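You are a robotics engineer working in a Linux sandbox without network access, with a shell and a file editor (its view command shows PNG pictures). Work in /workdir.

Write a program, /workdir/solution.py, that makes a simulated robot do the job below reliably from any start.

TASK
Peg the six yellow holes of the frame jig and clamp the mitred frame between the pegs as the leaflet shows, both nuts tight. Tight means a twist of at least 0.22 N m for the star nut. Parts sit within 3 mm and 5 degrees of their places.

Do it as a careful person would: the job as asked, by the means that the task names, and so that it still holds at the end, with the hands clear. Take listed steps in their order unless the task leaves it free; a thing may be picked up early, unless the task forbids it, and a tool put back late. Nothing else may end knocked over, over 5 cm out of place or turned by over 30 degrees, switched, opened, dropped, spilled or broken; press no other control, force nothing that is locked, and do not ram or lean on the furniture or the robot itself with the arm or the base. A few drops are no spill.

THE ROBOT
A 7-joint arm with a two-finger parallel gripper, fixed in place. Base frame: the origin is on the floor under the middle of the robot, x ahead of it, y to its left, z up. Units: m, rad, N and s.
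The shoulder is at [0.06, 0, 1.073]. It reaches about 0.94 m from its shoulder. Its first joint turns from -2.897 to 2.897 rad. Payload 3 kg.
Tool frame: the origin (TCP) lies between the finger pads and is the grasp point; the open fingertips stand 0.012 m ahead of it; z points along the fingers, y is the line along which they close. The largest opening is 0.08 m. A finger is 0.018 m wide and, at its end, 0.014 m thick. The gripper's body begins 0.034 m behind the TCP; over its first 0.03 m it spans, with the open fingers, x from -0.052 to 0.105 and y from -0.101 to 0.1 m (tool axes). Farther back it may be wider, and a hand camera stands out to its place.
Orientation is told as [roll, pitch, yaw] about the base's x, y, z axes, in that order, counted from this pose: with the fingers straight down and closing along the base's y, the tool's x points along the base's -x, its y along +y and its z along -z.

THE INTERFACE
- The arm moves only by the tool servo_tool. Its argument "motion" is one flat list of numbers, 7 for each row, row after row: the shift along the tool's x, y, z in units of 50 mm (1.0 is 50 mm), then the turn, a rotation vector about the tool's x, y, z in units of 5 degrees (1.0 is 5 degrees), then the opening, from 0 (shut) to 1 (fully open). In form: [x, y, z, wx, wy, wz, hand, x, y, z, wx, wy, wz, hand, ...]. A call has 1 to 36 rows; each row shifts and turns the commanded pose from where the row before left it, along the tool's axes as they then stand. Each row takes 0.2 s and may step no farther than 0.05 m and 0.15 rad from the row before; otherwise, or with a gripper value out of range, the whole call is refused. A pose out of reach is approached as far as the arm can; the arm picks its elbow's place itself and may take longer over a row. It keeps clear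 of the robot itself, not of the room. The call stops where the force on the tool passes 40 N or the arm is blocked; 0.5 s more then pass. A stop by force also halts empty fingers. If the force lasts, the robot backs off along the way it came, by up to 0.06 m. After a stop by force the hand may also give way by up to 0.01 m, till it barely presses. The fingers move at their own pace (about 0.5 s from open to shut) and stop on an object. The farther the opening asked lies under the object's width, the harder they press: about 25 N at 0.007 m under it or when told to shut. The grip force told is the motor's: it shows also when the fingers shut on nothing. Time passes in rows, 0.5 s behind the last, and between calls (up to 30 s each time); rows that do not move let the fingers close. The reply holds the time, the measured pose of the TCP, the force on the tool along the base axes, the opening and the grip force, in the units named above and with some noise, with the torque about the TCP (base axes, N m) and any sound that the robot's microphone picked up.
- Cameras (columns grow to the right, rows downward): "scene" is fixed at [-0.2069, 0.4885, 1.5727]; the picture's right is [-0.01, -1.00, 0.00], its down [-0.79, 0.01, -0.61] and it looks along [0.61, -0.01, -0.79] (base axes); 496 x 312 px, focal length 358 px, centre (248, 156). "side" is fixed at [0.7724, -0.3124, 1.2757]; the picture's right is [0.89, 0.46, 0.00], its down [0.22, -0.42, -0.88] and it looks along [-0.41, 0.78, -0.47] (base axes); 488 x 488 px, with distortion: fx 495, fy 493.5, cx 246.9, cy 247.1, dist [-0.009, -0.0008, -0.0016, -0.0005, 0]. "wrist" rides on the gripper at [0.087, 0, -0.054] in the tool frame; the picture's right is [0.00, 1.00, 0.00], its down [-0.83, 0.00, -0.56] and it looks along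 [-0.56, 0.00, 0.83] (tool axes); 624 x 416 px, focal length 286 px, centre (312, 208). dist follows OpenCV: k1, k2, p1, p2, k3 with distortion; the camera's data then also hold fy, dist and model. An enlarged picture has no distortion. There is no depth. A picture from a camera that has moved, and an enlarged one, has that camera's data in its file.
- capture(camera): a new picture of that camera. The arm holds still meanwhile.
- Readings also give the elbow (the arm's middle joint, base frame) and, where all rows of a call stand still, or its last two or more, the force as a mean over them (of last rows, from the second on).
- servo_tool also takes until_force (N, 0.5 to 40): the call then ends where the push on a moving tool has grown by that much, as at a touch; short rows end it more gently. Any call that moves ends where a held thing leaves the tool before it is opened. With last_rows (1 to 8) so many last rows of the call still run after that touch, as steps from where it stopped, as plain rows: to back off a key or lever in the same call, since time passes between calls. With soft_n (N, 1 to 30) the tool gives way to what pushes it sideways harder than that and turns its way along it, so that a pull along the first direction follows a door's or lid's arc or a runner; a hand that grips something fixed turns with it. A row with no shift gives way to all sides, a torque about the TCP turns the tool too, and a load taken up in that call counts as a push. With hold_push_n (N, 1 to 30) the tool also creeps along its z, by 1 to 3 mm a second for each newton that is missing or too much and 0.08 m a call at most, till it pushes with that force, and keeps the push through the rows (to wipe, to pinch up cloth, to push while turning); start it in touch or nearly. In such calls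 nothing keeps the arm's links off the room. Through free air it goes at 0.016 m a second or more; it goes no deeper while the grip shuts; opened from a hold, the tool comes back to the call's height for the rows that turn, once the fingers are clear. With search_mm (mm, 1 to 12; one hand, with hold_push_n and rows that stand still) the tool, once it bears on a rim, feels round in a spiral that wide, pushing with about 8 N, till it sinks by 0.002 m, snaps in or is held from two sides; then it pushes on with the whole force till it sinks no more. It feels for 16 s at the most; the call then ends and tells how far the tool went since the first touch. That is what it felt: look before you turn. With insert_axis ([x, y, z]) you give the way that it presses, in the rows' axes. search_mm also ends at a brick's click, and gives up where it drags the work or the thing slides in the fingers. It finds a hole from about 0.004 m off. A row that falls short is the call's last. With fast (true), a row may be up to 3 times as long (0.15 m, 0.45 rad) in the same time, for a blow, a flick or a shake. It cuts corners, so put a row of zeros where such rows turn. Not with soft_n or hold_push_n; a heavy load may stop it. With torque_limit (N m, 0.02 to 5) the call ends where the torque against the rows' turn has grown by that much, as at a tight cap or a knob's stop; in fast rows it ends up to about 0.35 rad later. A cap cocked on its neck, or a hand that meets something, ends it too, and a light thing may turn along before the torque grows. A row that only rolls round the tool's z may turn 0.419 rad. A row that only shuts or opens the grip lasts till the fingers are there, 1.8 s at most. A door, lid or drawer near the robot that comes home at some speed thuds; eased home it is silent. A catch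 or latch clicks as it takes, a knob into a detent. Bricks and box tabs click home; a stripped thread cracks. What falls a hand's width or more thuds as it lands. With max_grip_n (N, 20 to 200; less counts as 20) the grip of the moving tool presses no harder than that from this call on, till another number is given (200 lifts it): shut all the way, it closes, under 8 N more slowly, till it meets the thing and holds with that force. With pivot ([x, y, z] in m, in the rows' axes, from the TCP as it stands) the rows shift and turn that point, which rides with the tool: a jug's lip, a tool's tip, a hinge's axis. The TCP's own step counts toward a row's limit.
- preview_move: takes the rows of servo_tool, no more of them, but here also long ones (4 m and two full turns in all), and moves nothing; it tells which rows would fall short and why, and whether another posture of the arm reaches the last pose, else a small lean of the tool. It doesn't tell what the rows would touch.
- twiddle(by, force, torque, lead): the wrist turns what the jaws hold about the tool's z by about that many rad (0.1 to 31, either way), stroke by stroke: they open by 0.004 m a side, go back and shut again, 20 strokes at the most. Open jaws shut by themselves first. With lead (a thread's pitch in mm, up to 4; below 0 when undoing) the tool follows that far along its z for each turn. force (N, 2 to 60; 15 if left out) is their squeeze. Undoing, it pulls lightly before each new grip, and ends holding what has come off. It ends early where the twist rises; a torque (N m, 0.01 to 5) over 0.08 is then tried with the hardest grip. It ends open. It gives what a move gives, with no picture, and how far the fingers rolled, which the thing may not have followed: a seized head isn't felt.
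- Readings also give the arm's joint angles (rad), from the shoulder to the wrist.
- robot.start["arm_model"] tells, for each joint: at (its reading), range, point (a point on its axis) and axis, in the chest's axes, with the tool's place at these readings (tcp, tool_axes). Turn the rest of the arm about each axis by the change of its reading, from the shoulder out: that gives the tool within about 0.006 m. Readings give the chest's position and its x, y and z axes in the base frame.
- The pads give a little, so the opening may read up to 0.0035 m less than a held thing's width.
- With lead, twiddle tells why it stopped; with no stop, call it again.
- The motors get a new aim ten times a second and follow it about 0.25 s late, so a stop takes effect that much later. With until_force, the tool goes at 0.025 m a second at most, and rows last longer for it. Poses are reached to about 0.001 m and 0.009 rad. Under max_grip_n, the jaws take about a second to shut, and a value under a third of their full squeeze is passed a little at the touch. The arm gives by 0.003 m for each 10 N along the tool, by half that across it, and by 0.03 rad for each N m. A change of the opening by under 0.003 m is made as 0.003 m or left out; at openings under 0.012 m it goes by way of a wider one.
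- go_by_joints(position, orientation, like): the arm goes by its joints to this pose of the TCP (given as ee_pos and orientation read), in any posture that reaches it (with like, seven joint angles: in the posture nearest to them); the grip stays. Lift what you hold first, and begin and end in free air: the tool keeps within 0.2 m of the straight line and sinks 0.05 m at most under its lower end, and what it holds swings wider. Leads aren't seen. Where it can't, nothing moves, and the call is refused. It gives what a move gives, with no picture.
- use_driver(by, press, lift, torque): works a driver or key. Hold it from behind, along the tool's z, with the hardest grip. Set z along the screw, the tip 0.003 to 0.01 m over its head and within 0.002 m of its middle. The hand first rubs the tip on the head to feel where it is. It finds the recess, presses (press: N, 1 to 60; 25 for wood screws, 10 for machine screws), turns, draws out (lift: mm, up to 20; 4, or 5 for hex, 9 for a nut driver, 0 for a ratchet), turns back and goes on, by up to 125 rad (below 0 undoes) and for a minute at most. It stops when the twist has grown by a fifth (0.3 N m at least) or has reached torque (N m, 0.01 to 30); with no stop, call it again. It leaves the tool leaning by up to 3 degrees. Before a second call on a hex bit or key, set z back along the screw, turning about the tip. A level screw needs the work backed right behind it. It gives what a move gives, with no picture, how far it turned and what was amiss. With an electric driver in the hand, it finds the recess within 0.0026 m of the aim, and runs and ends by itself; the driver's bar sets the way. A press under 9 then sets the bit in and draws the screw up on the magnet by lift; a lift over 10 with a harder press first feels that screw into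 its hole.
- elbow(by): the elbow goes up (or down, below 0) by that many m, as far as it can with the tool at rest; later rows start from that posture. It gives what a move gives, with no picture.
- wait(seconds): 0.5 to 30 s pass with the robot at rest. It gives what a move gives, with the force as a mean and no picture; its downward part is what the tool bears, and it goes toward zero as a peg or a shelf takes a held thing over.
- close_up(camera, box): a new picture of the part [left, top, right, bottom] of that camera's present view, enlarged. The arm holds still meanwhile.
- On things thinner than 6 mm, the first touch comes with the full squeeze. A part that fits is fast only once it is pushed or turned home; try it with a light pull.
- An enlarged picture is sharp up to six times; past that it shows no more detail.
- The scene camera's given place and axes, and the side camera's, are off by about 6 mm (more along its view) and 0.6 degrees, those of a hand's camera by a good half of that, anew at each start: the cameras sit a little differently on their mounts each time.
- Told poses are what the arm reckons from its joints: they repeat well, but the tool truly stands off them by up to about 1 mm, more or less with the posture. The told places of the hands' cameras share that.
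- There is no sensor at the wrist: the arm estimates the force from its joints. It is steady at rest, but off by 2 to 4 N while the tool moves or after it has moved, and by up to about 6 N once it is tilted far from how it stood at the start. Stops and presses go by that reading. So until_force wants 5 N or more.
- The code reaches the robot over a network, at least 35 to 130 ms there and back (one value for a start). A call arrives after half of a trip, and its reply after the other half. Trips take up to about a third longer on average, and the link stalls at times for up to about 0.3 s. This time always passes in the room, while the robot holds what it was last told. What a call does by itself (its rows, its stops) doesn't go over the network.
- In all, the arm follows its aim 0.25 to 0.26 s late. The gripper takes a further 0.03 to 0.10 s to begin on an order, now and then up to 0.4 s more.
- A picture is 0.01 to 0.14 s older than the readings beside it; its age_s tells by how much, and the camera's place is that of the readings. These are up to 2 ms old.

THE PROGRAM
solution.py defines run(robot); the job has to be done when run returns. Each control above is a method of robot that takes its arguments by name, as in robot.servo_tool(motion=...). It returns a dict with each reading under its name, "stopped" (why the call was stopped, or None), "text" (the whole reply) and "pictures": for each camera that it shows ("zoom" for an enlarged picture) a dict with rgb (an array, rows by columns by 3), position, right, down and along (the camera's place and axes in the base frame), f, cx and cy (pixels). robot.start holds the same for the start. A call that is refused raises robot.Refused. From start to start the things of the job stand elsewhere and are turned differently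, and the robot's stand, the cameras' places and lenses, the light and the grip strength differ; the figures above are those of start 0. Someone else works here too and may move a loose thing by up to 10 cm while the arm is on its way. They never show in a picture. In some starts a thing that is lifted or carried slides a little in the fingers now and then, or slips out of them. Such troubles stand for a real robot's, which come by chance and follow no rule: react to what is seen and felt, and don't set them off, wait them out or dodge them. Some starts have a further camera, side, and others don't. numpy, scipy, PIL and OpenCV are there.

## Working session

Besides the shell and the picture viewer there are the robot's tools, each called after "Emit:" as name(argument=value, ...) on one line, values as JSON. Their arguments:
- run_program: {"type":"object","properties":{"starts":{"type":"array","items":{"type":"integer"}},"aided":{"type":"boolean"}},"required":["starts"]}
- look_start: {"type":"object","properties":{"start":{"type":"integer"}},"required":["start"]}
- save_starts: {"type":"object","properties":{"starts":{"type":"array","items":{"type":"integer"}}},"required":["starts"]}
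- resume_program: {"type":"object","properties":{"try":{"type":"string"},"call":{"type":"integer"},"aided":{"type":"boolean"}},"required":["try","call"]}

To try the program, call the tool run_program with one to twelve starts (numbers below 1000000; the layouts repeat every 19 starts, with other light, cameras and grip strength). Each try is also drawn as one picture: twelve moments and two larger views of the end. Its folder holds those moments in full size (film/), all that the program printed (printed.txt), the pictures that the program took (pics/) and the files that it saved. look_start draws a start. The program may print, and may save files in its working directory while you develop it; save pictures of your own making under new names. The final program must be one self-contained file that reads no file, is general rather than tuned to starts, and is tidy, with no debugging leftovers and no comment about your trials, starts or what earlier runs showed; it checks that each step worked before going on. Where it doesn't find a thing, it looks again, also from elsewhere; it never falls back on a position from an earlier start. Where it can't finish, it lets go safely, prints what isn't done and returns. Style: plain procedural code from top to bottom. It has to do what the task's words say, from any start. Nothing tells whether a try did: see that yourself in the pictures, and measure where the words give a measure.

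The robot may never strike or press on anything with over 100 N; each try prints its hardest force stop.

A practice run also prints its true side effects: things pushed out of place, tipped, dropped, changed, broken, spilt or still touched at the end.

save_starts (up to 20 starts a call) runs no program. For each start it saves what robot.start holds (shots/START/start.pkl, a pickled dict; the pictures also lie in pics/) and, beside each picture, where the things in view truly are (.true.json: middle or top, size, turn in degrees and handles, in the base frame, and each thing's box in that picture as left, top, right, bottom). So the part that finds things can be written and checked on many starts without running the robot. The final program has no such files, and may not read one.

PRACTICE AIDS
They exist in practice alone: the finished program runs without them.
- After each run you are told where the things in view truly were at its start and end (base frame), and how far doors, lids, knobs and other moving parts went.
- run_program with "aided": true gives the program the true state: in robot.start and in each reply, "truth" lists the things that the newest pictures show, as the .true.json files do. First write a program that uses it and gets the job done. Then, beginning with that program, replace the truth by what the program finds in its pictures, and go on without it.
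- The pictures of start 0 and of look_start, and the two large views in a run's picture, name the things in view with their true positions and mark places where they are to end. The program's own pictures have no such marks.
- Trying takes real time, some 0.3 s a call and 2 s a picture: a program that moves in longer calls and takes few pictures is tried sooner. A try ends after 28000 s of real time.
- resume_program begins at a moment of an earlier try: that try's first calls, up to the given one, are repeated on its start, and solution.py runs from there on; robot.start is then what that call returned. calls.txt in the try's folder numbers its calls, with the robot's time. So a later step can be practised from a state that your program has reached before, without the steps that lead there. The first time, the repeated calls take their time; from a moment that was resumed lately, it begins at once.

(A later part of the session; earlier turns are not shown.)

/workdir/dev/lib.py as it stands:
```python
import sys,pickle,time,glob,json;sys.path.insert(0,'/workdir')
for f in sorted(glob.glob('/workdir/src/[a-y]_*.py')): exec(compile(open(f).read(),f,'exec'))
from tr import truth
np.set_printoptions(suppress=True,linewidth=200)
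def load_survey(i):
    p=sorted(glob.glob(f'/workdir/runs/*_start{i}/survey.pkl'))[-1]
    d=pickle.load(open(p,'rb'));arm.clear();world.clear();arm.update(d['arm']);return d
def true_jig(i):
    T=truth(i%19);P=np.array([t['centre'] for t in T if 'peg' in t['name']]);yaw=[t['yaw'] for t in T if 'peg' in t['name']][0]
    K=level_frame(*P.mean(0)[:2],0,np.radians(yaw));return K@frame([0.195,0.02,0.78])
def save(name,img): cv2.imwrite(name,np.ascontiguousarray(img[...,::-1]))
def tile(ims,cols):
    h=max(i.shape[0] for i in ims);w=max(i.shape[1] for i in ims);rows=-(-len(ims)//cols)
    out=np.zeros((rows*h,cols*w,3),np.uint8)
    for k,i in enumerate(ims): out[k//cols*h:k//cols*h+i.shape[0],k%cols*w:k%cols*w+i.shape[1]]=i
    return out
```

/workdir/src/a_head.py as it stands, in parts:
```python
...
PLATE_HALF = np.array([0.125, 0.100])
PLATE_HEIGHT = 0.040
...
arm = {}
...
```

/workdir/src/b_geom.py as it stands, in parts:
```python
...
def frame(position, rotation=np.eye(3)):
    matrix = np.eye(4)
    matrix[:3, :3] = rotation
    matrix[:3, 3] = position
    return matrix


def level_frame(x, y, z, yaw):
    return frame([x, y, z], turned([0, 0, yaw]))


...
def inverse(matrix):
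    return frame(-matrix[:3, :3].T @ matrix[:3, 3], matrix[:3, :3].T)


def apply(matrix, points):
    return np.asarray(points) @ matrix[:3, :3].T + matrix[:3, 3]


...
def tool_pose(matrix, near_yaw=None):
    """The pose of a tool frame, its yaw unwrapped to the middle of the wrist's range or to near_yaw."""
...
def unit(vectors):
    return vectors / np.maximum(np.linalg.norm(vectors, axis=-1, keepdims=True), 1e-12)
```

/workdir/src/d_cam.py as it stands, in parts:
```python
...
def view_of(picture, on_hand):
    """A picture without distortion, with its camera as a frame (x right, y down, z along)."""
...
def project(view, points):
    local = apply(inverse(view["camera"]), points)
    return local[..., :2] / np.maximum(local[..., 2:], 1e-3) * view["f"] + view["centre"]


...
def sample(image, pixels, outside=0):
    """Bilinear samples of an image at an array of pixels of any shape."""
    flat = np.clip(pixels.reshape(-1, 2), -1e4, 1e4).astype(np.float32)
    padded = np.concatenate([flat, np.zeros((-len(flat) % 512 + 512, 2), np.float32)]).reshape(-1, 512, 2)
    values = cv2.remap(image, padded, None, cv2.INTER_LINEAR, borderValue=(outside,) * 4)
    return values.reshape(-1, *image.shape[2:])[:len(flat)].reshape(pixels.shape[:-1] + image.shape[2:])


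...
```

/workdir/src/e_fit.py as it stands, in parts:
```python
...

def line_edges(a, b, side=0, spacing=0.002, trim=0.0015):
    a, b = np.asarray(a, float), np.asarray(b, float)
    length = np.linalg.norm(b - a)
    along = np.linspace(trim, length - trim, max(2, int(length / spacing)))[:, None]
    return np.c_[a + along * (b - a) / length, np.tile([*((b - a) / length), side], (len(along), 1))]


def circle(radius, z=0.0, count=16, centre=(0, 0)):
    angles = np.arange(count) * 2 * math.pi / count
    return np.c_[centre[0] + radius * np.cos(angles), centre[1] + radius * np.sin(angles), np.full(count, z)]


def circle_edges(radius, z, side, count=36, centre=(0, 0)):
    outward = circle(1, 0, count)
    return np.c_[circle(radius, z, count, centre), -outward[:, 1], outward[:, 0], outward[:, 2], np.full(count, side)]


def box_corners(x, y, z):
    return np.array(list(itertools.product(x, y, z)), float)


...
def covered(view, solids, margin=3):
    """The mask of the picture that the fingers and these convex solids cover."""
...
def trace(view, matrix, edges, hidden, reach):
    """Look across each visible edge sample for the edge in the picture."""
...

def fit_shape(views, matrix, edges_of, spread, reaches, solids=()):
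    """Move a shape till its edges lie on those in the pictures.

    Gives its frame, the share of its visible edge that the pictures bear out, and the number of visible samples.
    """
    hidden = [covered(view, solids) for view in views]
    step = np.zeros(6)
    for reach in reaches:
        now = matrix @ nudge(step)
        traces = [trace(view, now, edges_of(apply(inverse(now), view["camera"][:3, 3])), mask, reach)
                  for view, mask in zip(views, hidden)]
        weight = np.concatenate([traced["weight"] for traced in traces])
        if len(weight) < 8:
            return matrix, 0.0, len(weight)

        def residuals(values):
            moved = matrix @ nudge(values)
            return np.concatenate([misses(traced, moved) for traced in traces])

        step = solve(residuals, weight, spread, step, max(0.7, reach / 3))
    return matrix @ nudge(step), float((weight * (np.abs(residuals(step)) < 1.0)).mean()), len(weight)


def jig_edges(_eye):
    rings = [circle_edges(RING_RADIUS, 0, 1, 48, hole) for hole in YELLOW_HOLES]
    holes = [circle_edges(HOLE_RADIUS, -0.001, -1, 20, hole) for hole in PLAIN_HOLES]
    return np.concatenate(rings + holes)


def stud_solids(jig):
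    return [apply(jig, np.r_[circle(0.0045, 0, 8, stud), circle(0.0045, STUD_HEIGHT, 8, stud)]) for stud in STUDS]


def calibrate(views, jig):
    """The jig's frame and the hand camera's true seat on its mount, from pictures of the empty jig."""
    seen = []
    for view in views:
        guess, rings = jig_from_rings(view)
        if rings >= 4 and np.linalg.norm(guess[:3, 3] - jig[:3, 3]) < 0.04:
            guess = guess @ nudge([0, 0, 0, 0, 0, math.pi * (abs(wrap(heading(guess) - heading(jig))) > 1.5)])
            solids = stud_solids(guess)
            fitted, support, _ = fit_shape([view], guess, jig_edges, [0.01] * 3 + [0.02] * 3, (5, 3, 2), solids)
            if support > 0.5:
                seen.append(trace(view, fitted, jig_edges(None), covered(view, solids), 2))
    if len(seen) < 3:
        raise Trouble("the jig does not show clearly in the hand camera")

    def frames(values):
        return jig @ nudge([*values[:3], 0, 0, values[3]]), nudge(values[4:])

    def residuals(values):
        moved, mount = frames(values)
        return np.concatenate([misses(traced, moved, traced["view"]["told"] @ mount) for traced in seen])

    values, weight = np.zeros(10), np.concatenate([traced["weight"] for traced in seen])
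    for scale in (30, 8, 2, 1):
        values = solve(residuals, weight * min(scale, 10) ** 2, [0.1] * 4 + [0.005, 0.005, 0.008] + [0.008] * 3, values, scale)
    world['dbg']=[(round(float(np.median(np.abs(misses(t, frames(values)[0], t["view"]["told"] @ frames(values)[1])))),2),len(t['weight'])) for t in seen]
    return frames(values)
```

View /workdir/v.png

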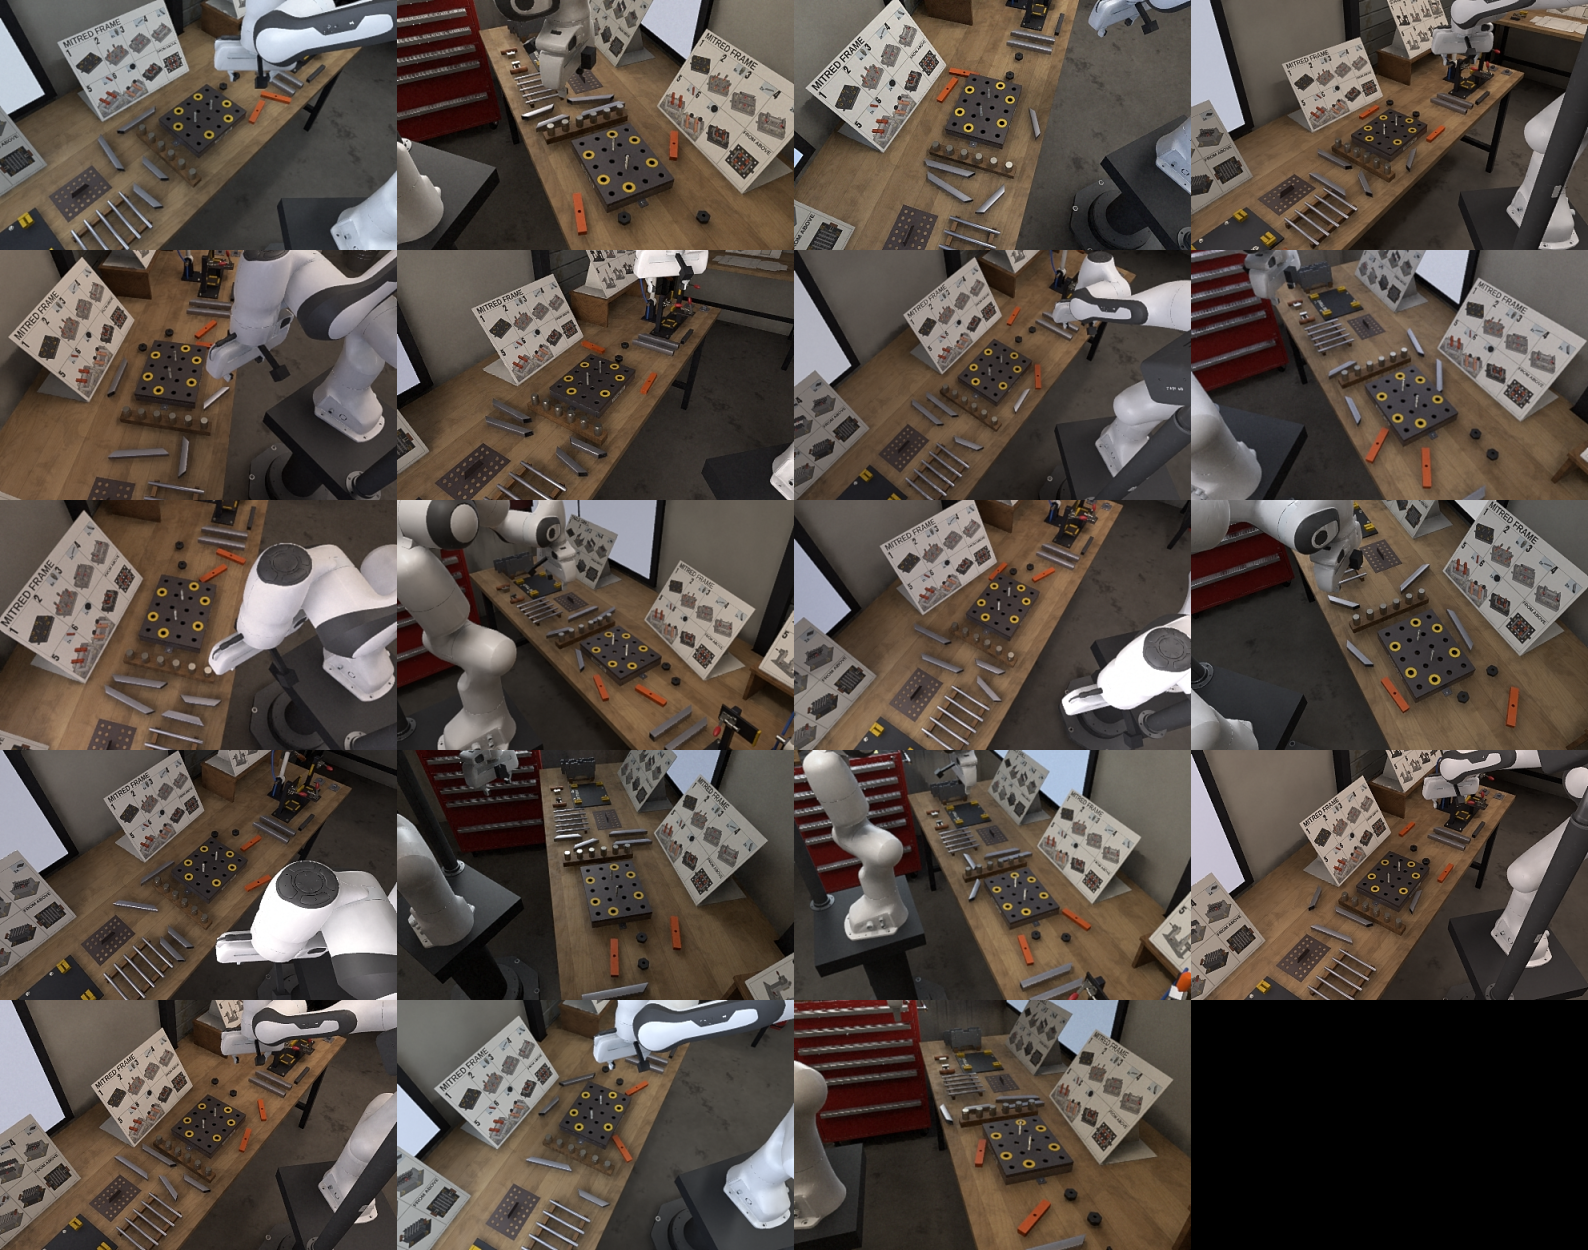

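```bash
cd /workdir; cat > dev/t5.py <<'EOF'
exec(open('dev/lib.py').read())
X,Y=np.meshgrid(np.arange(-0.5,0.5,0.002),np.arange(0.35,-0.3,-0.002))
ims=[]
for i in (0,3,7,8):
    d=load_survey(i);J,M=calibrate(d['views'],d['jig'])
    for v in d['views']: v['camera']=v['told']@M
    P=apply(J,np.dstack([X,Y,X*0-0.04]))
    near=(np.abs(X)<0.3)&(np.abs(Y)<0.18)&((np.abs(X)>0.14)|(np.abs(Y)>0.115))
    S=[];OK=[];CH=[]
    for v in d['views']:
        px=project(v,P);ok=sample(covered(v,[]),px,1)==0
        rgb=cv2.GaussianBlur(v['rgb'].astype(np.float32),(0,0),0.7)+4
        L=np.log(rgb);ch=np.dstack([L[...,0]-L[...,2],2*L[...,1]-L[...,0]-L[...,2],L.mean(2)])
        c=sample(ch,px);OK.append(ok);CH.append(c);S.append(sample(v['rgb'],px))
        print(i,np.median(c[ok&near],0).round(2),np.percentile(c[ok&near],[25,75],axis=0).round(2).tolist()) if i==3 else 0
    med=np.median(np.concatenate([c[o&near] for c,o in zip(CH,OK)]),0);print(i,med)
    for k in (5,1):
        c=CH[k]-med
        ims+= [S[k],(np.clip(np.dstack([c[...,0]*200,c[...,1]*400,c[...,1]*0])+128,0,255)*OK[k][...,None]).astype(np.uint8)]
save('v.png',tile(ims,4))
EOF
python dev/t5.py
```

```text
0 [0.42994577 0.04297742 4.482401  ]
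3 [0.53 0.07 4.71] [[0.48, 0.03, 4.39], [0.57, 0.08, 4.85]]
3 [0.54 0.07 4.55] [[0.51, 0.05, 4.39], [0.59, 0.09, 4.68]]
3 [0.54 0.07 4.57] [[0.52, 0.05, 4.42], [0.57, 0.08, 4.68]]
3 [0.54 0.06 4.56] [[0.48, 0.04, 4.27], [0.58, 0.08, 4.69]]
3 [0.52 0.06 4.56] [[0.48, 0.04, 4.32], [0.57, 0.07, 4.66]]
3 [0.5  0.06 4.62] [[0.47, 0.03, 4.37], [0.54, 0.07, 4.75]]
3 [0.54 0.06 4.59] [[0.47, 0.03, 4.3], [0.57, 0.07, 4.79]]
3 [0.51 0.05 4.57] [[0.41, -0.0, 4.33], [0.57, 0.07, 4.72]]
3 [0.5303811  0.06196284 4.586664  ]
7 [0.45770875 0.01883329 4.337524  ]
8 [0.50175405 0.05672748 4.456649  ]
```

View /workdir/v.png

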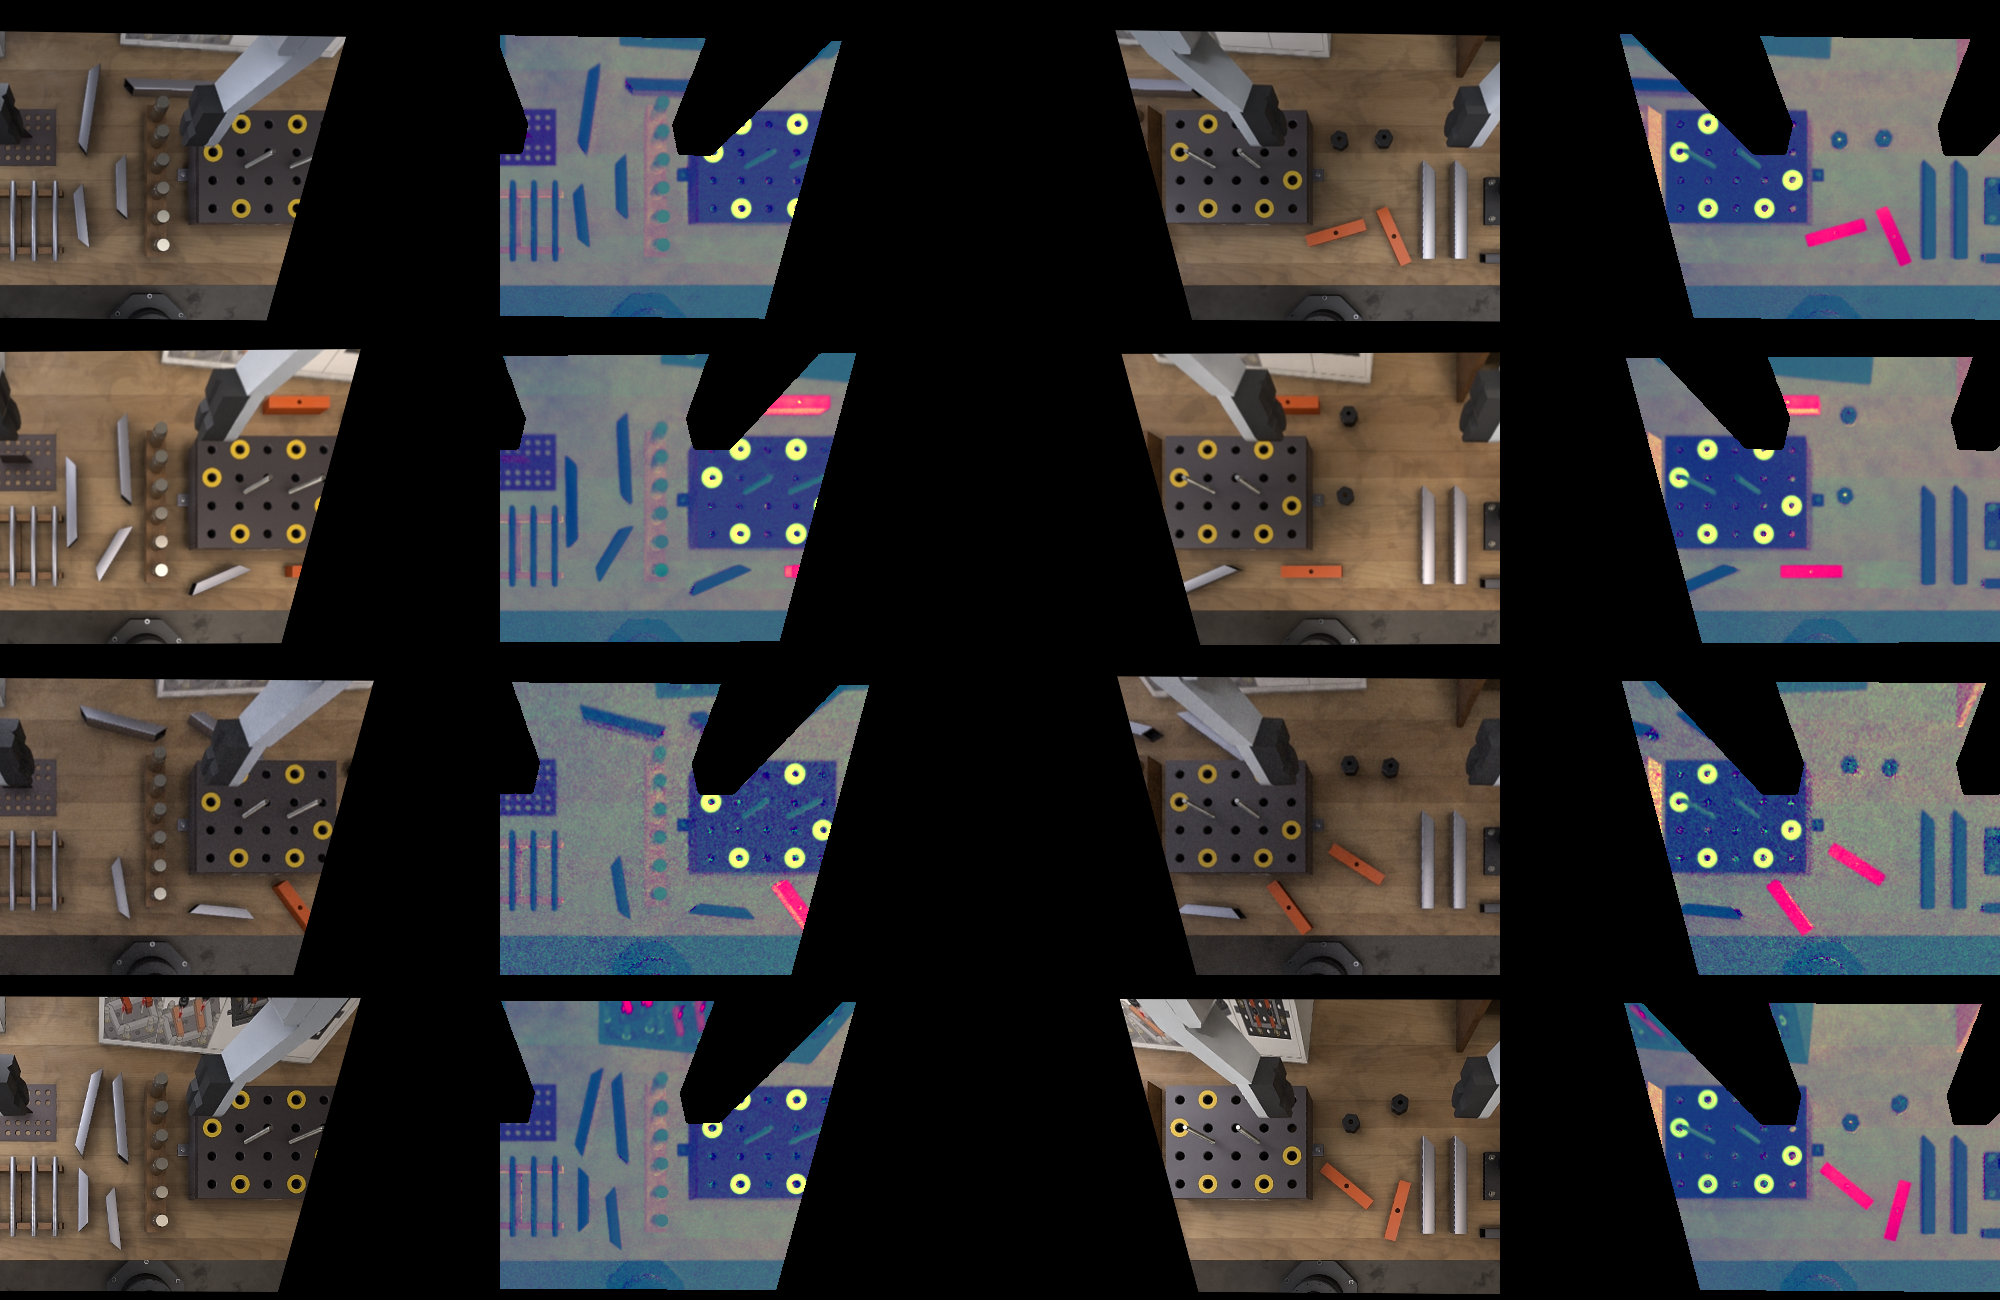

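```bash
cd /workdir; ls runs/005_start0 runs/006_start0 runs/007_start0 | tr '\n' ' ' | cut -c1-1800; cat > dev/t6.py <<'EOF'
exec(open('dev/lib.py').read())
def L(n):
    for r in ('007','006','005'):
        try: return pickle.load(open(f'runs/{r}_start0/{n}.pkl','rb'))
        except FileNotFoundError: pass
ims=[L(n)['pic']['rgb'] for n in sys.argv[1:] if L(n)]
save('v.png',tile(ims,3))
EOF
python dev/t6.py tube0a tube0b tube0c tube0d tube2c tube2d br0b br0d nut0a nut0b nut0c nut0d
```

```text
runs/005_start0: calls.txt f.pkl f.png film film.png g.pkl g.png h.pkl h.png h2.pkl h2.png h2z.pkl h2z.png hz.pkl hz.png i.pkl i.png iz.pkl iz.png p0.pkl p0.png p1.pkl p1.png p2.pkl p2.png p3.pkl p3.png p3z.pkl p3z.png p4.pkl p4.png p5.pkl p5.png pics printed.txt s1.pkl s1.png s2.pkl s2.png s3.pkl s3.png s4.pkl s4.png s5.pkl s5.png solution.py  runs/006_start0: calls.txt film film.png peg0.pkl peg0.png peg1.pkl peg1.png peg2.pkl peg2.png peg3.pkl peg3.png peg4.pkl peg4.png peg5.pkl peg5.png pics printed.txt solution.py tube0a.pkl tube0a.png tube0b.pkl tube0b.png tube0c.pkl tube0c.png tube0d.pkl tube0d.png tube0e.pkl tube0e.png tube0f.pkl tube0f.png tube0g.pkl tube0g.png tube0h.pkl tube0h.png tube0s.pkl tube0s.png tube1a.pkl tube1a.png tube1b.pkl tube1b.png tube1c.pkl tube1c.png tube1d.pkl tube1d.png tube1e.pkl tube1e.png tube1f.pkl tube1f.png tube1g.pkl tube1g.png tube1h.pkl tube1h.png tube1s.pkl tube1s.png tube2a.pkl tube2a.png tube2b.pkl tube2b.png tube2c.pkl tube2c.png tube2d.pkl tube2d.png tube2e.pkl tube2e.png tube2f.pkl tube2f.png tube2g.pkl tube2g.png tube2h.pkl tube2h.png tube2s.pkl tube2s.png tube3a.pkl tube3a.png tube3b.pkl tube3b.png tube3c.pkl tube3c.png tube3d.pkl tube3d.png tube3e.pkl tube3e.png tube3f.pkl tube3f.png tube3g.pkl tube3g.png tube3h.pkl tube3h.png tube3s.pkl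 tube3s.png  runs/007_start0: br0a.pkl br0a.png br0b.pkl br0b.png br0c.pkl br0c.png br0d.pkl br0d.png br0e.pkl br0e.png br0g.pkl br0g.png br0h.pkl br0h.png br0s.pkl br0s.png br1a.pkl br1a.png br1b.pkl br1b.png br1c.pkl br1c.png br1d.pkl br1d.png br1e.pkl br1e.png br1g.pkl br1g.png br1h.pkl br1h.png br1s.pkl br1s.png calls.txt film film.png nut0a.pkl nut0a.png nut0b.pkl nut0b.png nut0c.pkl nut0c.png nut0d.pkl nut0d.png nut0e.pkl nut0e.png nut0g.pkl nut0g.png nut0s.pkl nut0s.png nut0t.pkl nut
```

View /workdir/v.png

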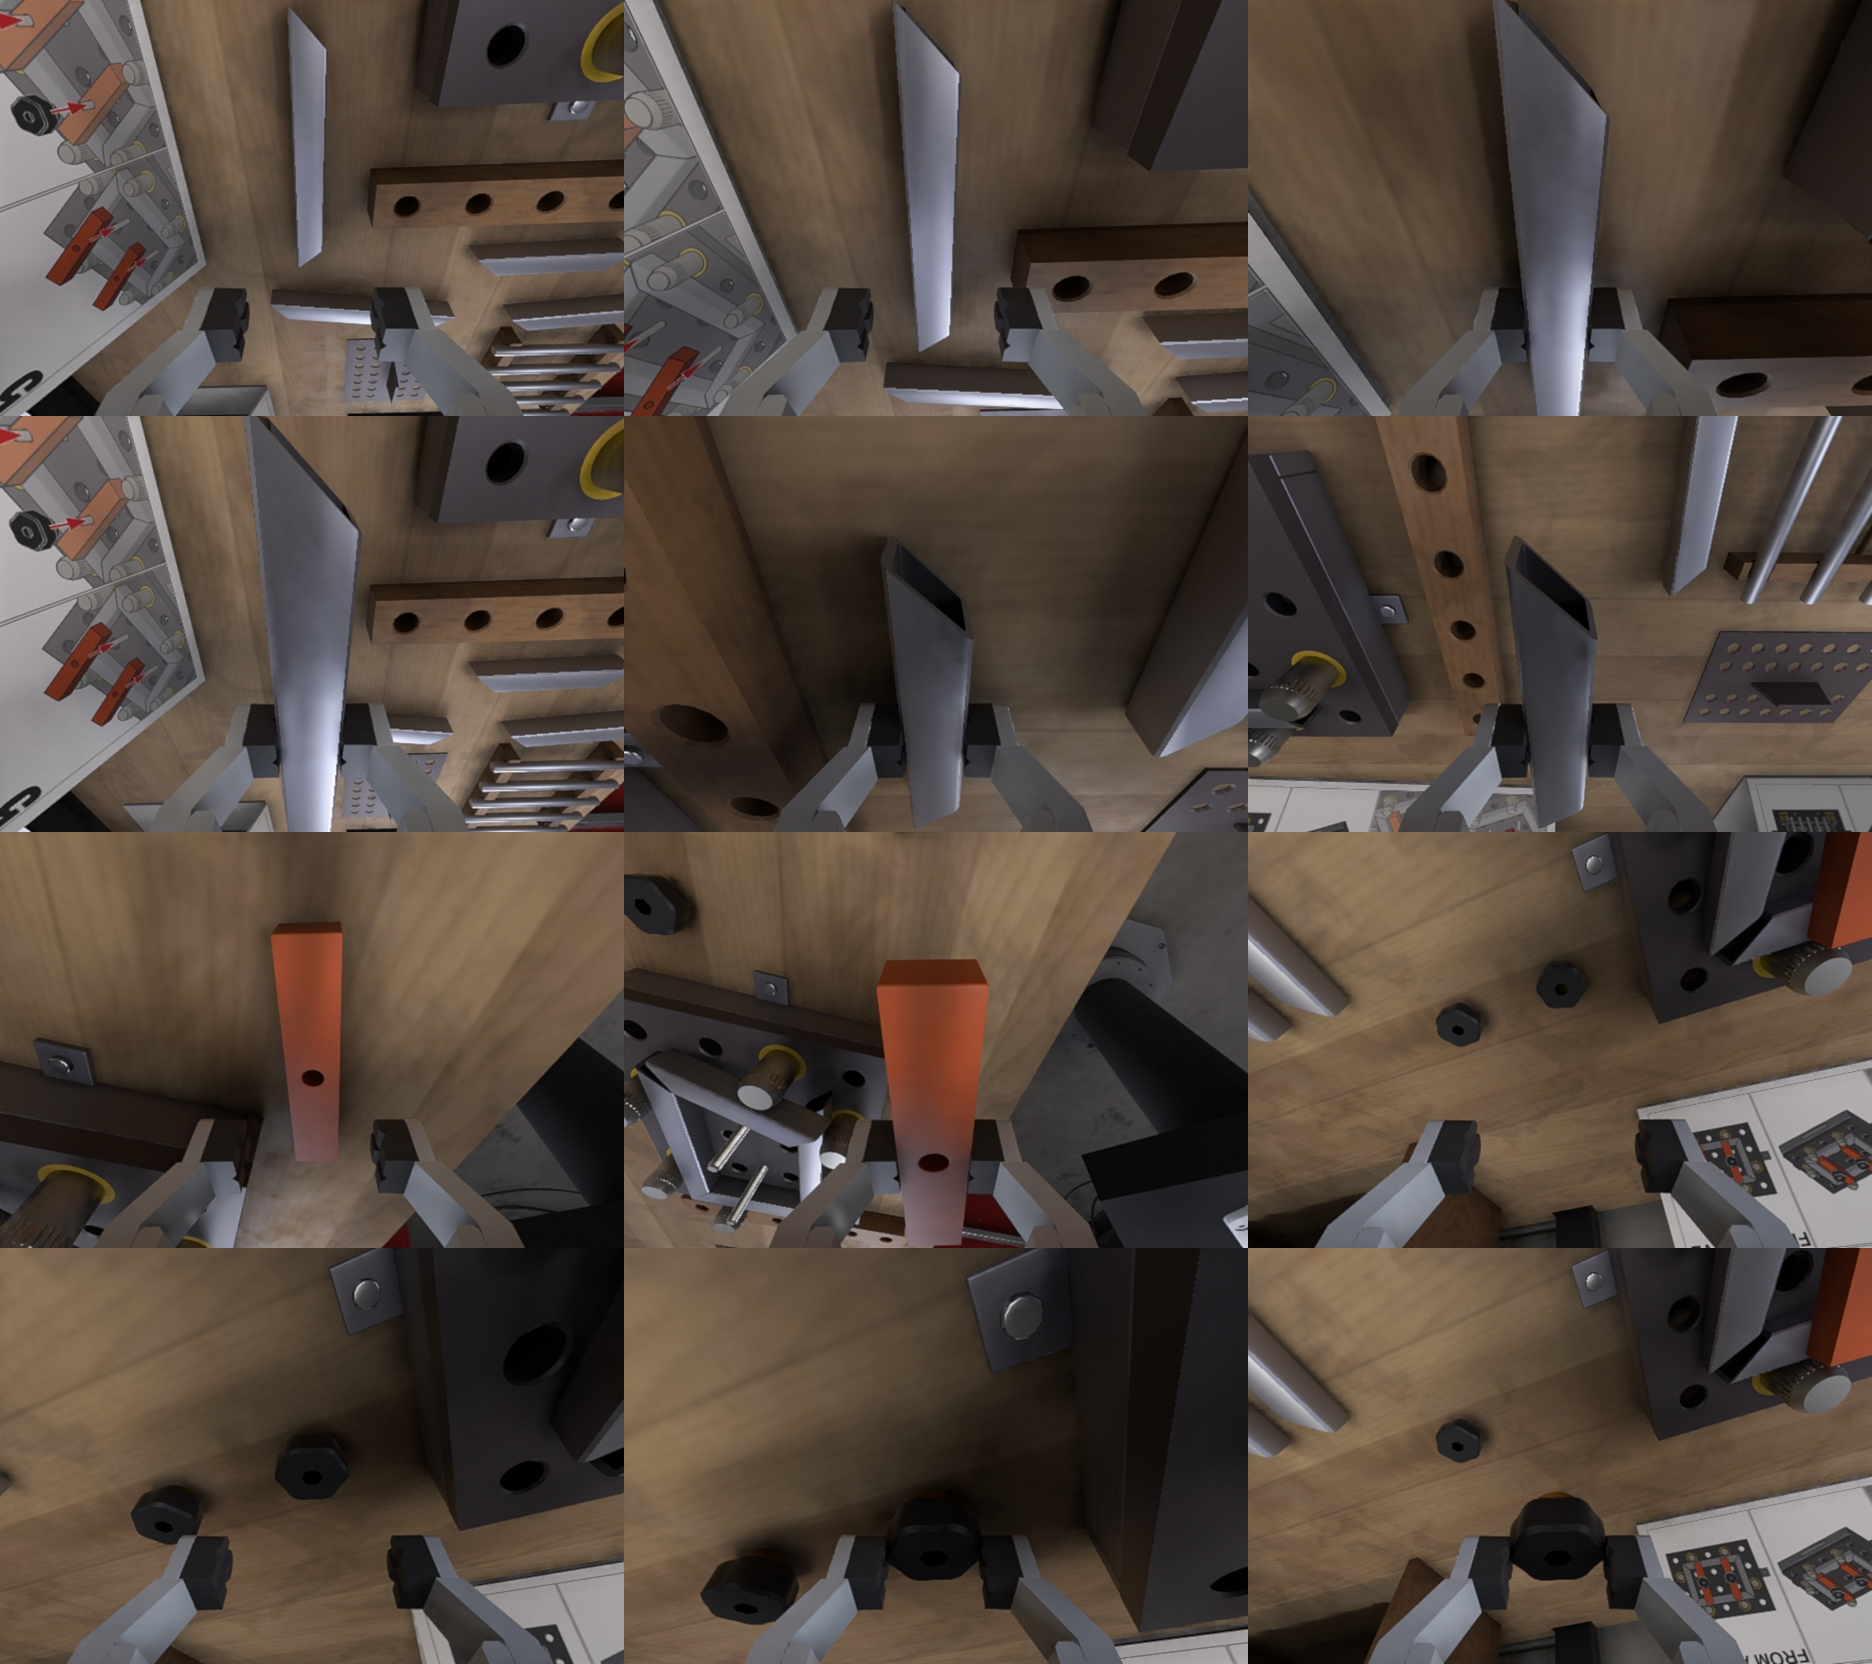

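```bash
cd /workdir; cat > dev/t6.py <<'EOF'
exec(open('dev/lib.py').read())
def L(n):
    for r in ('007','006','005'):
        try: return pickle.load(open(f'runs/{r}_start0/{n}.pkl','rb'))
        except FileNotFoundError: pass
def crop(n,x,y,h,g=0.55):
    im=L(n)['pic']['rgb'];im=im[max(0,y-h):y+h,max(0,x-h):x+h];im=(255*(im/255)**g).astype(np.uint8)
    return cv2.resize(im,(400,400),interpolation=cv2.INTER_CUBIC)
ims=[crop('nut0b',312,218,50),crop('nut0b',168,266,50),crop('nut0c',128,342,60),crop('nut0d',310,292,70),crop('nut0e',310,292,100),crop('peg0',312,290,110,0.7),crop('peg3',312,290,110,0.7)]
for n in ('nut0s','nut0t','p3z','hz','iz'):
    if L(n): im=L(n)['pic']['rgb'];ims.append(cv2.resize((255*(im/255)**0.7).astype(np.uint8),(400,int(400*im.shape[0]/im.shape[1])))[:400])
save('v.png',tile(ims,4))
EOF
python dev/t6.py; ls runs/007_start0/*.pkl | xargs -n1 basename | tr '\n' ' '
```

```text
br0a.pkl br0b.pkl br0c.pkl br0d.pkl br0e.pkl br0g.pkl br0h.pkl br0s.pkl br1a.pkl br1b.pkl br1c.pkl br1d.pkl br1e.pkl br1g.pkl br1h.pkl br1s.pkl nut0a.pkl nut0b.pkl nut0c.pkl nut0d.pkl nut0e.pkl nut0g.pkl nut0s.pkl nut0t.pkl nut0u0.pkl nut0u1.pkl nut0u2.pkl nut0u3.pkl tube1a.pkl tube1b.pkl tube1c.pkl tube1d.pkl tube1e.pkl tube1f.pkl tube1g.pkl tube1h.pkl tube1s.pkl tube2a.pkl tube2b.pkl tube2c.pkl tube2d.pkl tube2e.pkl tube2f.pkl tube2g.pkl tube2h.pkl tube2s.pkl tube3a.pkl tube3b.pkl tube3c.pkl tube3d.pkl tube3e.pkl tube3f.pkl tube3g.pkl tube3h.pkl tube3s.pkl 
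```

View /workdir/v.png

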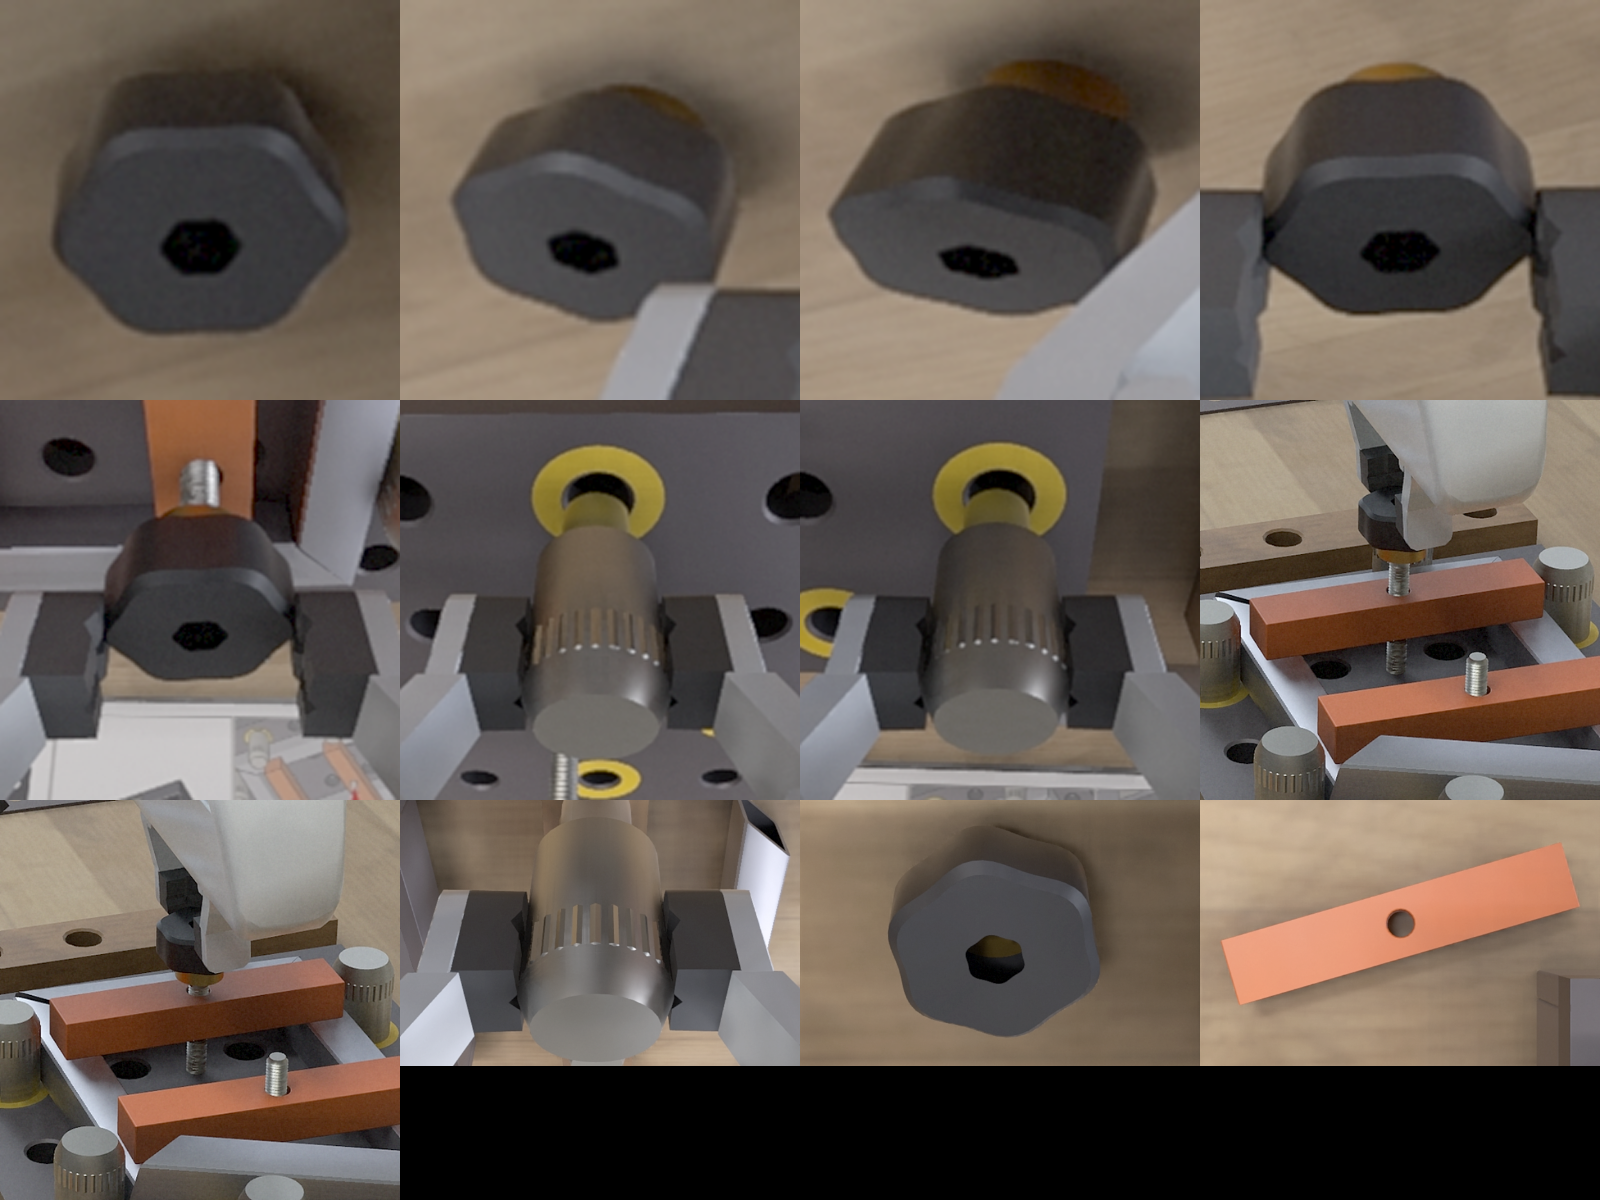

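```bash
cd /workdir; python - <<'EOF'
s=open('src/e_fit.py').read()
s=s.replace('''traces = [trace(view, now, edges_of(apply(inverse(now), view["camera"][:3, 3])), mask, reach)
                  for view, mask in zip(views, hidden)]''','''traces = [trace(view, now, edges_of(view, now), mask, reach) for view, mask in zip(views, hidden)]''')
s=s.replace('def jig_edges(_eye):','def jig_edges(*_):').replace('jig_edges(None)','jig_edges()')
s='\n'.join(l for l in s.split('\n') if "world['dbg']" not in l)
open('src/e_fit.py','w').write(s)
EOF
cat > src/f_shape.py <<'EOF'


# ---------------------------------------------------------------- the parts' shapes
# A shape is a few convex solids, and marks: edges inside its outline, each with the way its face looks.

def tube_shape(length):
    section = [(y * a, z * b) for y in (-1, 1) for z in (-1, 1) for a, b in ((0.01, 0.009), (0.009, 0.01))]
    corners = np.array([[end * (length / 2 - 0.01 - y), y, z] for end in (-1, 1) for y, z in section])
    marks = [([0, 0, z], line_edges([end * (length / 2 - 0.001), -0.009, 0.01 * z],
                                    [end * (length / 2 - 0.019), 0.009, 0.01 * z], spacing=0.001))
             for end in (-1, 1) for z in (-1, 1)]
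    return dict(solids=[corners], marks=marks, width=0.020, height=0.020, length=length, colour="grey", count=2)


def bridge_shape():
    marks = [([0, 0, z], circle_edges(0.0048, 0.008 * z, -1, 24)) for z in (-1, 1)]
    marks += [([0, 0, z], line_edges([0.058 * end, -0.011, 0.008 * z], [0.058 * end, 0.011, 0.008 * z], spacing=0.001))
              for end in (-1, 1) for z in (-1, 1)]
    return dict(solids=[box_corners((-0.058, 0.058), (-0.011, 0.011), (-0.008, 0.008))], marks=marks,
                width=0.022, height=0.016, length=0.116, colour="orange", count=2)


def peg_shape():
    body = np.r_[circle(0.0125, -0.008, 24), circle(0.0125, 0.018, 24), circle(0.0095, 0.026, 24)]
    shank = np.r_[circle(0.0079, -0.008, 24), circle(0.0079, -0.024, 24), circle(0.0065, -0.026, 24)]
    return dict(solids=[body, shank], marks=[([0, 0, 1], circle_edges(0.0095, 0.026, 0))],
                width=0.025, height=0.052, length=0.025, colour="grey", count=6)


def nut_shape():
    def lobes(z, inset):
        radius = 0.016 - inset + 0.001 * np.cos(np.arange(36) * math.pi / 3)
        return circle(1, z, 36) * np.c_[radius, radius, np.ones(36)]

    head = np.r_[lobes(-0.005, 0), lobes(0.0095, 0), lobes(0.011, 0.0015)]
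    hub = np.r_[circle(0.01, -0.005, 24), circle(0.01, -0.011, 24)]
    return dict(solids=[head, hub], marks=[([0, 0, 1], circle_edges(0.0044, 0.011, -1, 18))],
                width=0.031, height=0.022, length=0.034, colour="grey", count=2)


SHAPES = {"peg": peg_shape(), "long tube": tube_shape(0.174), "short tube": tube_shape(0.124),
          "bridge": bridge_shape(), "nut": nut_shape()}


def solids_of(kind, matrix):
    return [apply(matrix, solid) for solid in SHAPES[kind]["solids"]]


def edges_of(kind):
    """The function that gives the edge samples of this kind of part in a view."""
    def visible(view, matrix):
        shape = SHAPES[kind]
        pixels = [project(view, solid).astype(np.float32) for solid in solids_of(kind, matrix)]
        rings = [cv2.convexHull(corners, returnPoints=False).ravel() for corners in pixels]
        eye = apply(inverse(matrix), view["camera"][:3, 3])
        spacing = 2.5 * np.linalg.norm(eye) / view["f"]
        edges = [mark for normal, mark in shape["marks"] if unit(eye - mark[0, :3]) @ normal > 0.25]
        for index, (solid, ring) in enumerate(zip(shape["solids"], rings)):
            outline = np.concatenate([line_edges(solid[a], solid[b], 0, spacing) for a, b in zip(ring, np.roll(ring, 1))])
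            for other in set(range(len(rings))) - {index}:
                inside = [cv2.pointPolygonTest(pixels[other][rings[other]], (float(u), float(v)), True) > -1.5
                          for u, v in project(view, apply(matrix, outline[:, :3]))]
                outline = outline[~np.array(inside, bool)]
            edges.append(outline)
        return np.concatenate(edges)
    return visible


def jig_solids(jig):
    plate = box_corners(PLATE_HALF[0] * np.array([-1, 1]), PLATE_HALF[1] * np.array([-1, 1]), (-PLATE_HEIGHT, 0))
    feet = box_corners((-0.149, 0.149), (-0.012, 0.012), (-PLATE_HEIGHT, 0.007 - PLATE_HEIGHT))
    return [apply(jig, plate), apply(jig, feet), *stud_solids(jig)]
EOF
python - <<'EOF'
s=open('/workdir/src/e_fit.py').read()
a=s.index('def line_edges');b=s.index('def circle(')
s=s[:a]+'''def line_edges(a, b, side=0, spacing=0.002):
    a, b = np.asarray(a, float), np.asarray(b, float)
    count = max(1, round(np.linalg.norm(b - a) / spacing))
    return np.c_[a + (b - a) * (np.arange(count)[:, None] + 0.5) / count, np.tile([*unit(b - a), side], (count, 1))]


'''+s[b:]
s=s.replace("def fit_shape(views, matrix, edges_of,","def fit_shape(views, matrix, edges,").replace("edges_of(view, now)","edges(view, now)")
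open('/workdir/src/e_fit.py','w').write(s)
EOF
cat >> dev/lib.py <<'EOF'
KIND={'locating peg':'peg','long mitred tube':'long tube','short mitred tube':'short tube','clamp bridge':'bridge','star nut':'nut'}
def true_parts(T):
    return [(KIND[t['name']],level_frame(*t['centre'],np.radians(t['yaw']+(90 if t['name']=='clamp bridge' else 0)))) for t in T if t['name'] in KIND]
def overlay(view,items,zoom=3,crop=None,gamma=0.7):
    im=cv2.resize((255*(view['rgb']/255)**gamma).astype(np.uint8),None,fx=zoom,fy=zoom,interpolation=cv2.INTER_CUBIC)
    for kind,m in items:
        e=jig_edges() if kind=='jig' else edges_of(kind)(view,m)
        for u,v in (project(view,apply(m,e[:,:3]))+0.5)*zoom-0.5:
            if abs(u)<1e4 and abs(v)<1e4: cv2.circle(im,(int(round(u)),int(round(v))),1 if zoom>3 else 0,(0,255,0),-1)
    if crop:
        x,y,h=crop;x=int(np.clip(x,h,624-h));y=int(np.clip(y,h,416-h));im=im[(y-h)*zoom:(y+h)*zoom,(x-h)*zoom:(x+h)*zoom]
    return im
EOF
cat > dev/t6.py <<'EOF'
exec(open('dev/lib.py').read())
d=load_survey(0);J,M=calibrate(d['views'],d['jig']);arm['mount']=M
def L(n):
    for r in ('007','006','005'):
        try: q=pickle.load(open(f'runs/{r}_start0/{n}.pkl','rb'))
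        except FileNotFoundError: continue
        arm['pose']=tool_pose(frame(q['p'],q['R']));arm['opening']=q['opening']
        return view_of(q['pic'],True),q
ims=[]
for n,kind,h in [('nut0b','nut',40),('nut0d','nut',60),('peg0','peg',100),('p1','peg',60),('tube2d','short tube',160),('tube0d','long tube',200),('br0d','bridge',160),('tube2b','short tube',130)]:
    v,q=L(n);P=[m for k,m in true_parts(q['truth']) if k==kind];m=min(P,key=lambda m:np.linalg.norm(m[:3,3]-q['p']))
    F,s,c=fit_shape([v],m,edges_of(kind),[0.003]*3+[0.03,0.03,0.3],(8,4,2,2));E=inverse(m)@F
    print(n,round(s,2),c,(E[:3,3]*1000).round(1),Rotation.from_matrix(E[:3,:3]).as_rotvec().round(3),((inverse(v['tool'])@F)[:3,3]*1000).round(1))
    z=max(1,round(240/h));im=overlay(v,[(kind,F)],z,(*project(v,F[:3,3]+(F[:3,3]*0))-[0,50 if h>120 else 0],h));ims.append(im)
save('v.png',tile(ims,4))
EOF
python dev/t6.py
```

```text
nut0b 0.58 123 [ 1.2  0.4 -0.4] [0.017 0.001 0.453] [ 1.4  0.3 61.3]
nut0d 0.32 97 [ 1.4  1.6 -0.6] [0.001 0.024 0.013] [-1.3 -0.3 18.9]
peg0 0.87 120 [ 0.5 -1.3  1.4] [ 0.029 -0.003 -0.014] [ 1.3 -0.6 15.2]Traceback (most recent call last):
  File "/workdir/dev/t6.py", line 11, in <module>
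    v,q=L(n);P=[m for k,m in true_parts(q['truth']) if k==kind];m=min(P,key=lambda m:np.linalg.norm(m[:3,3]-q['p']))
        ~^^^
  File "/workdir/dev/t6.py", line 7, in L
    arm['pose']=tool_pose(frame(q['p'],q['R']));arm['opening']=q['opening']
                                                               ~^^^^^^^^^^^
KeyError: 'opening'
```

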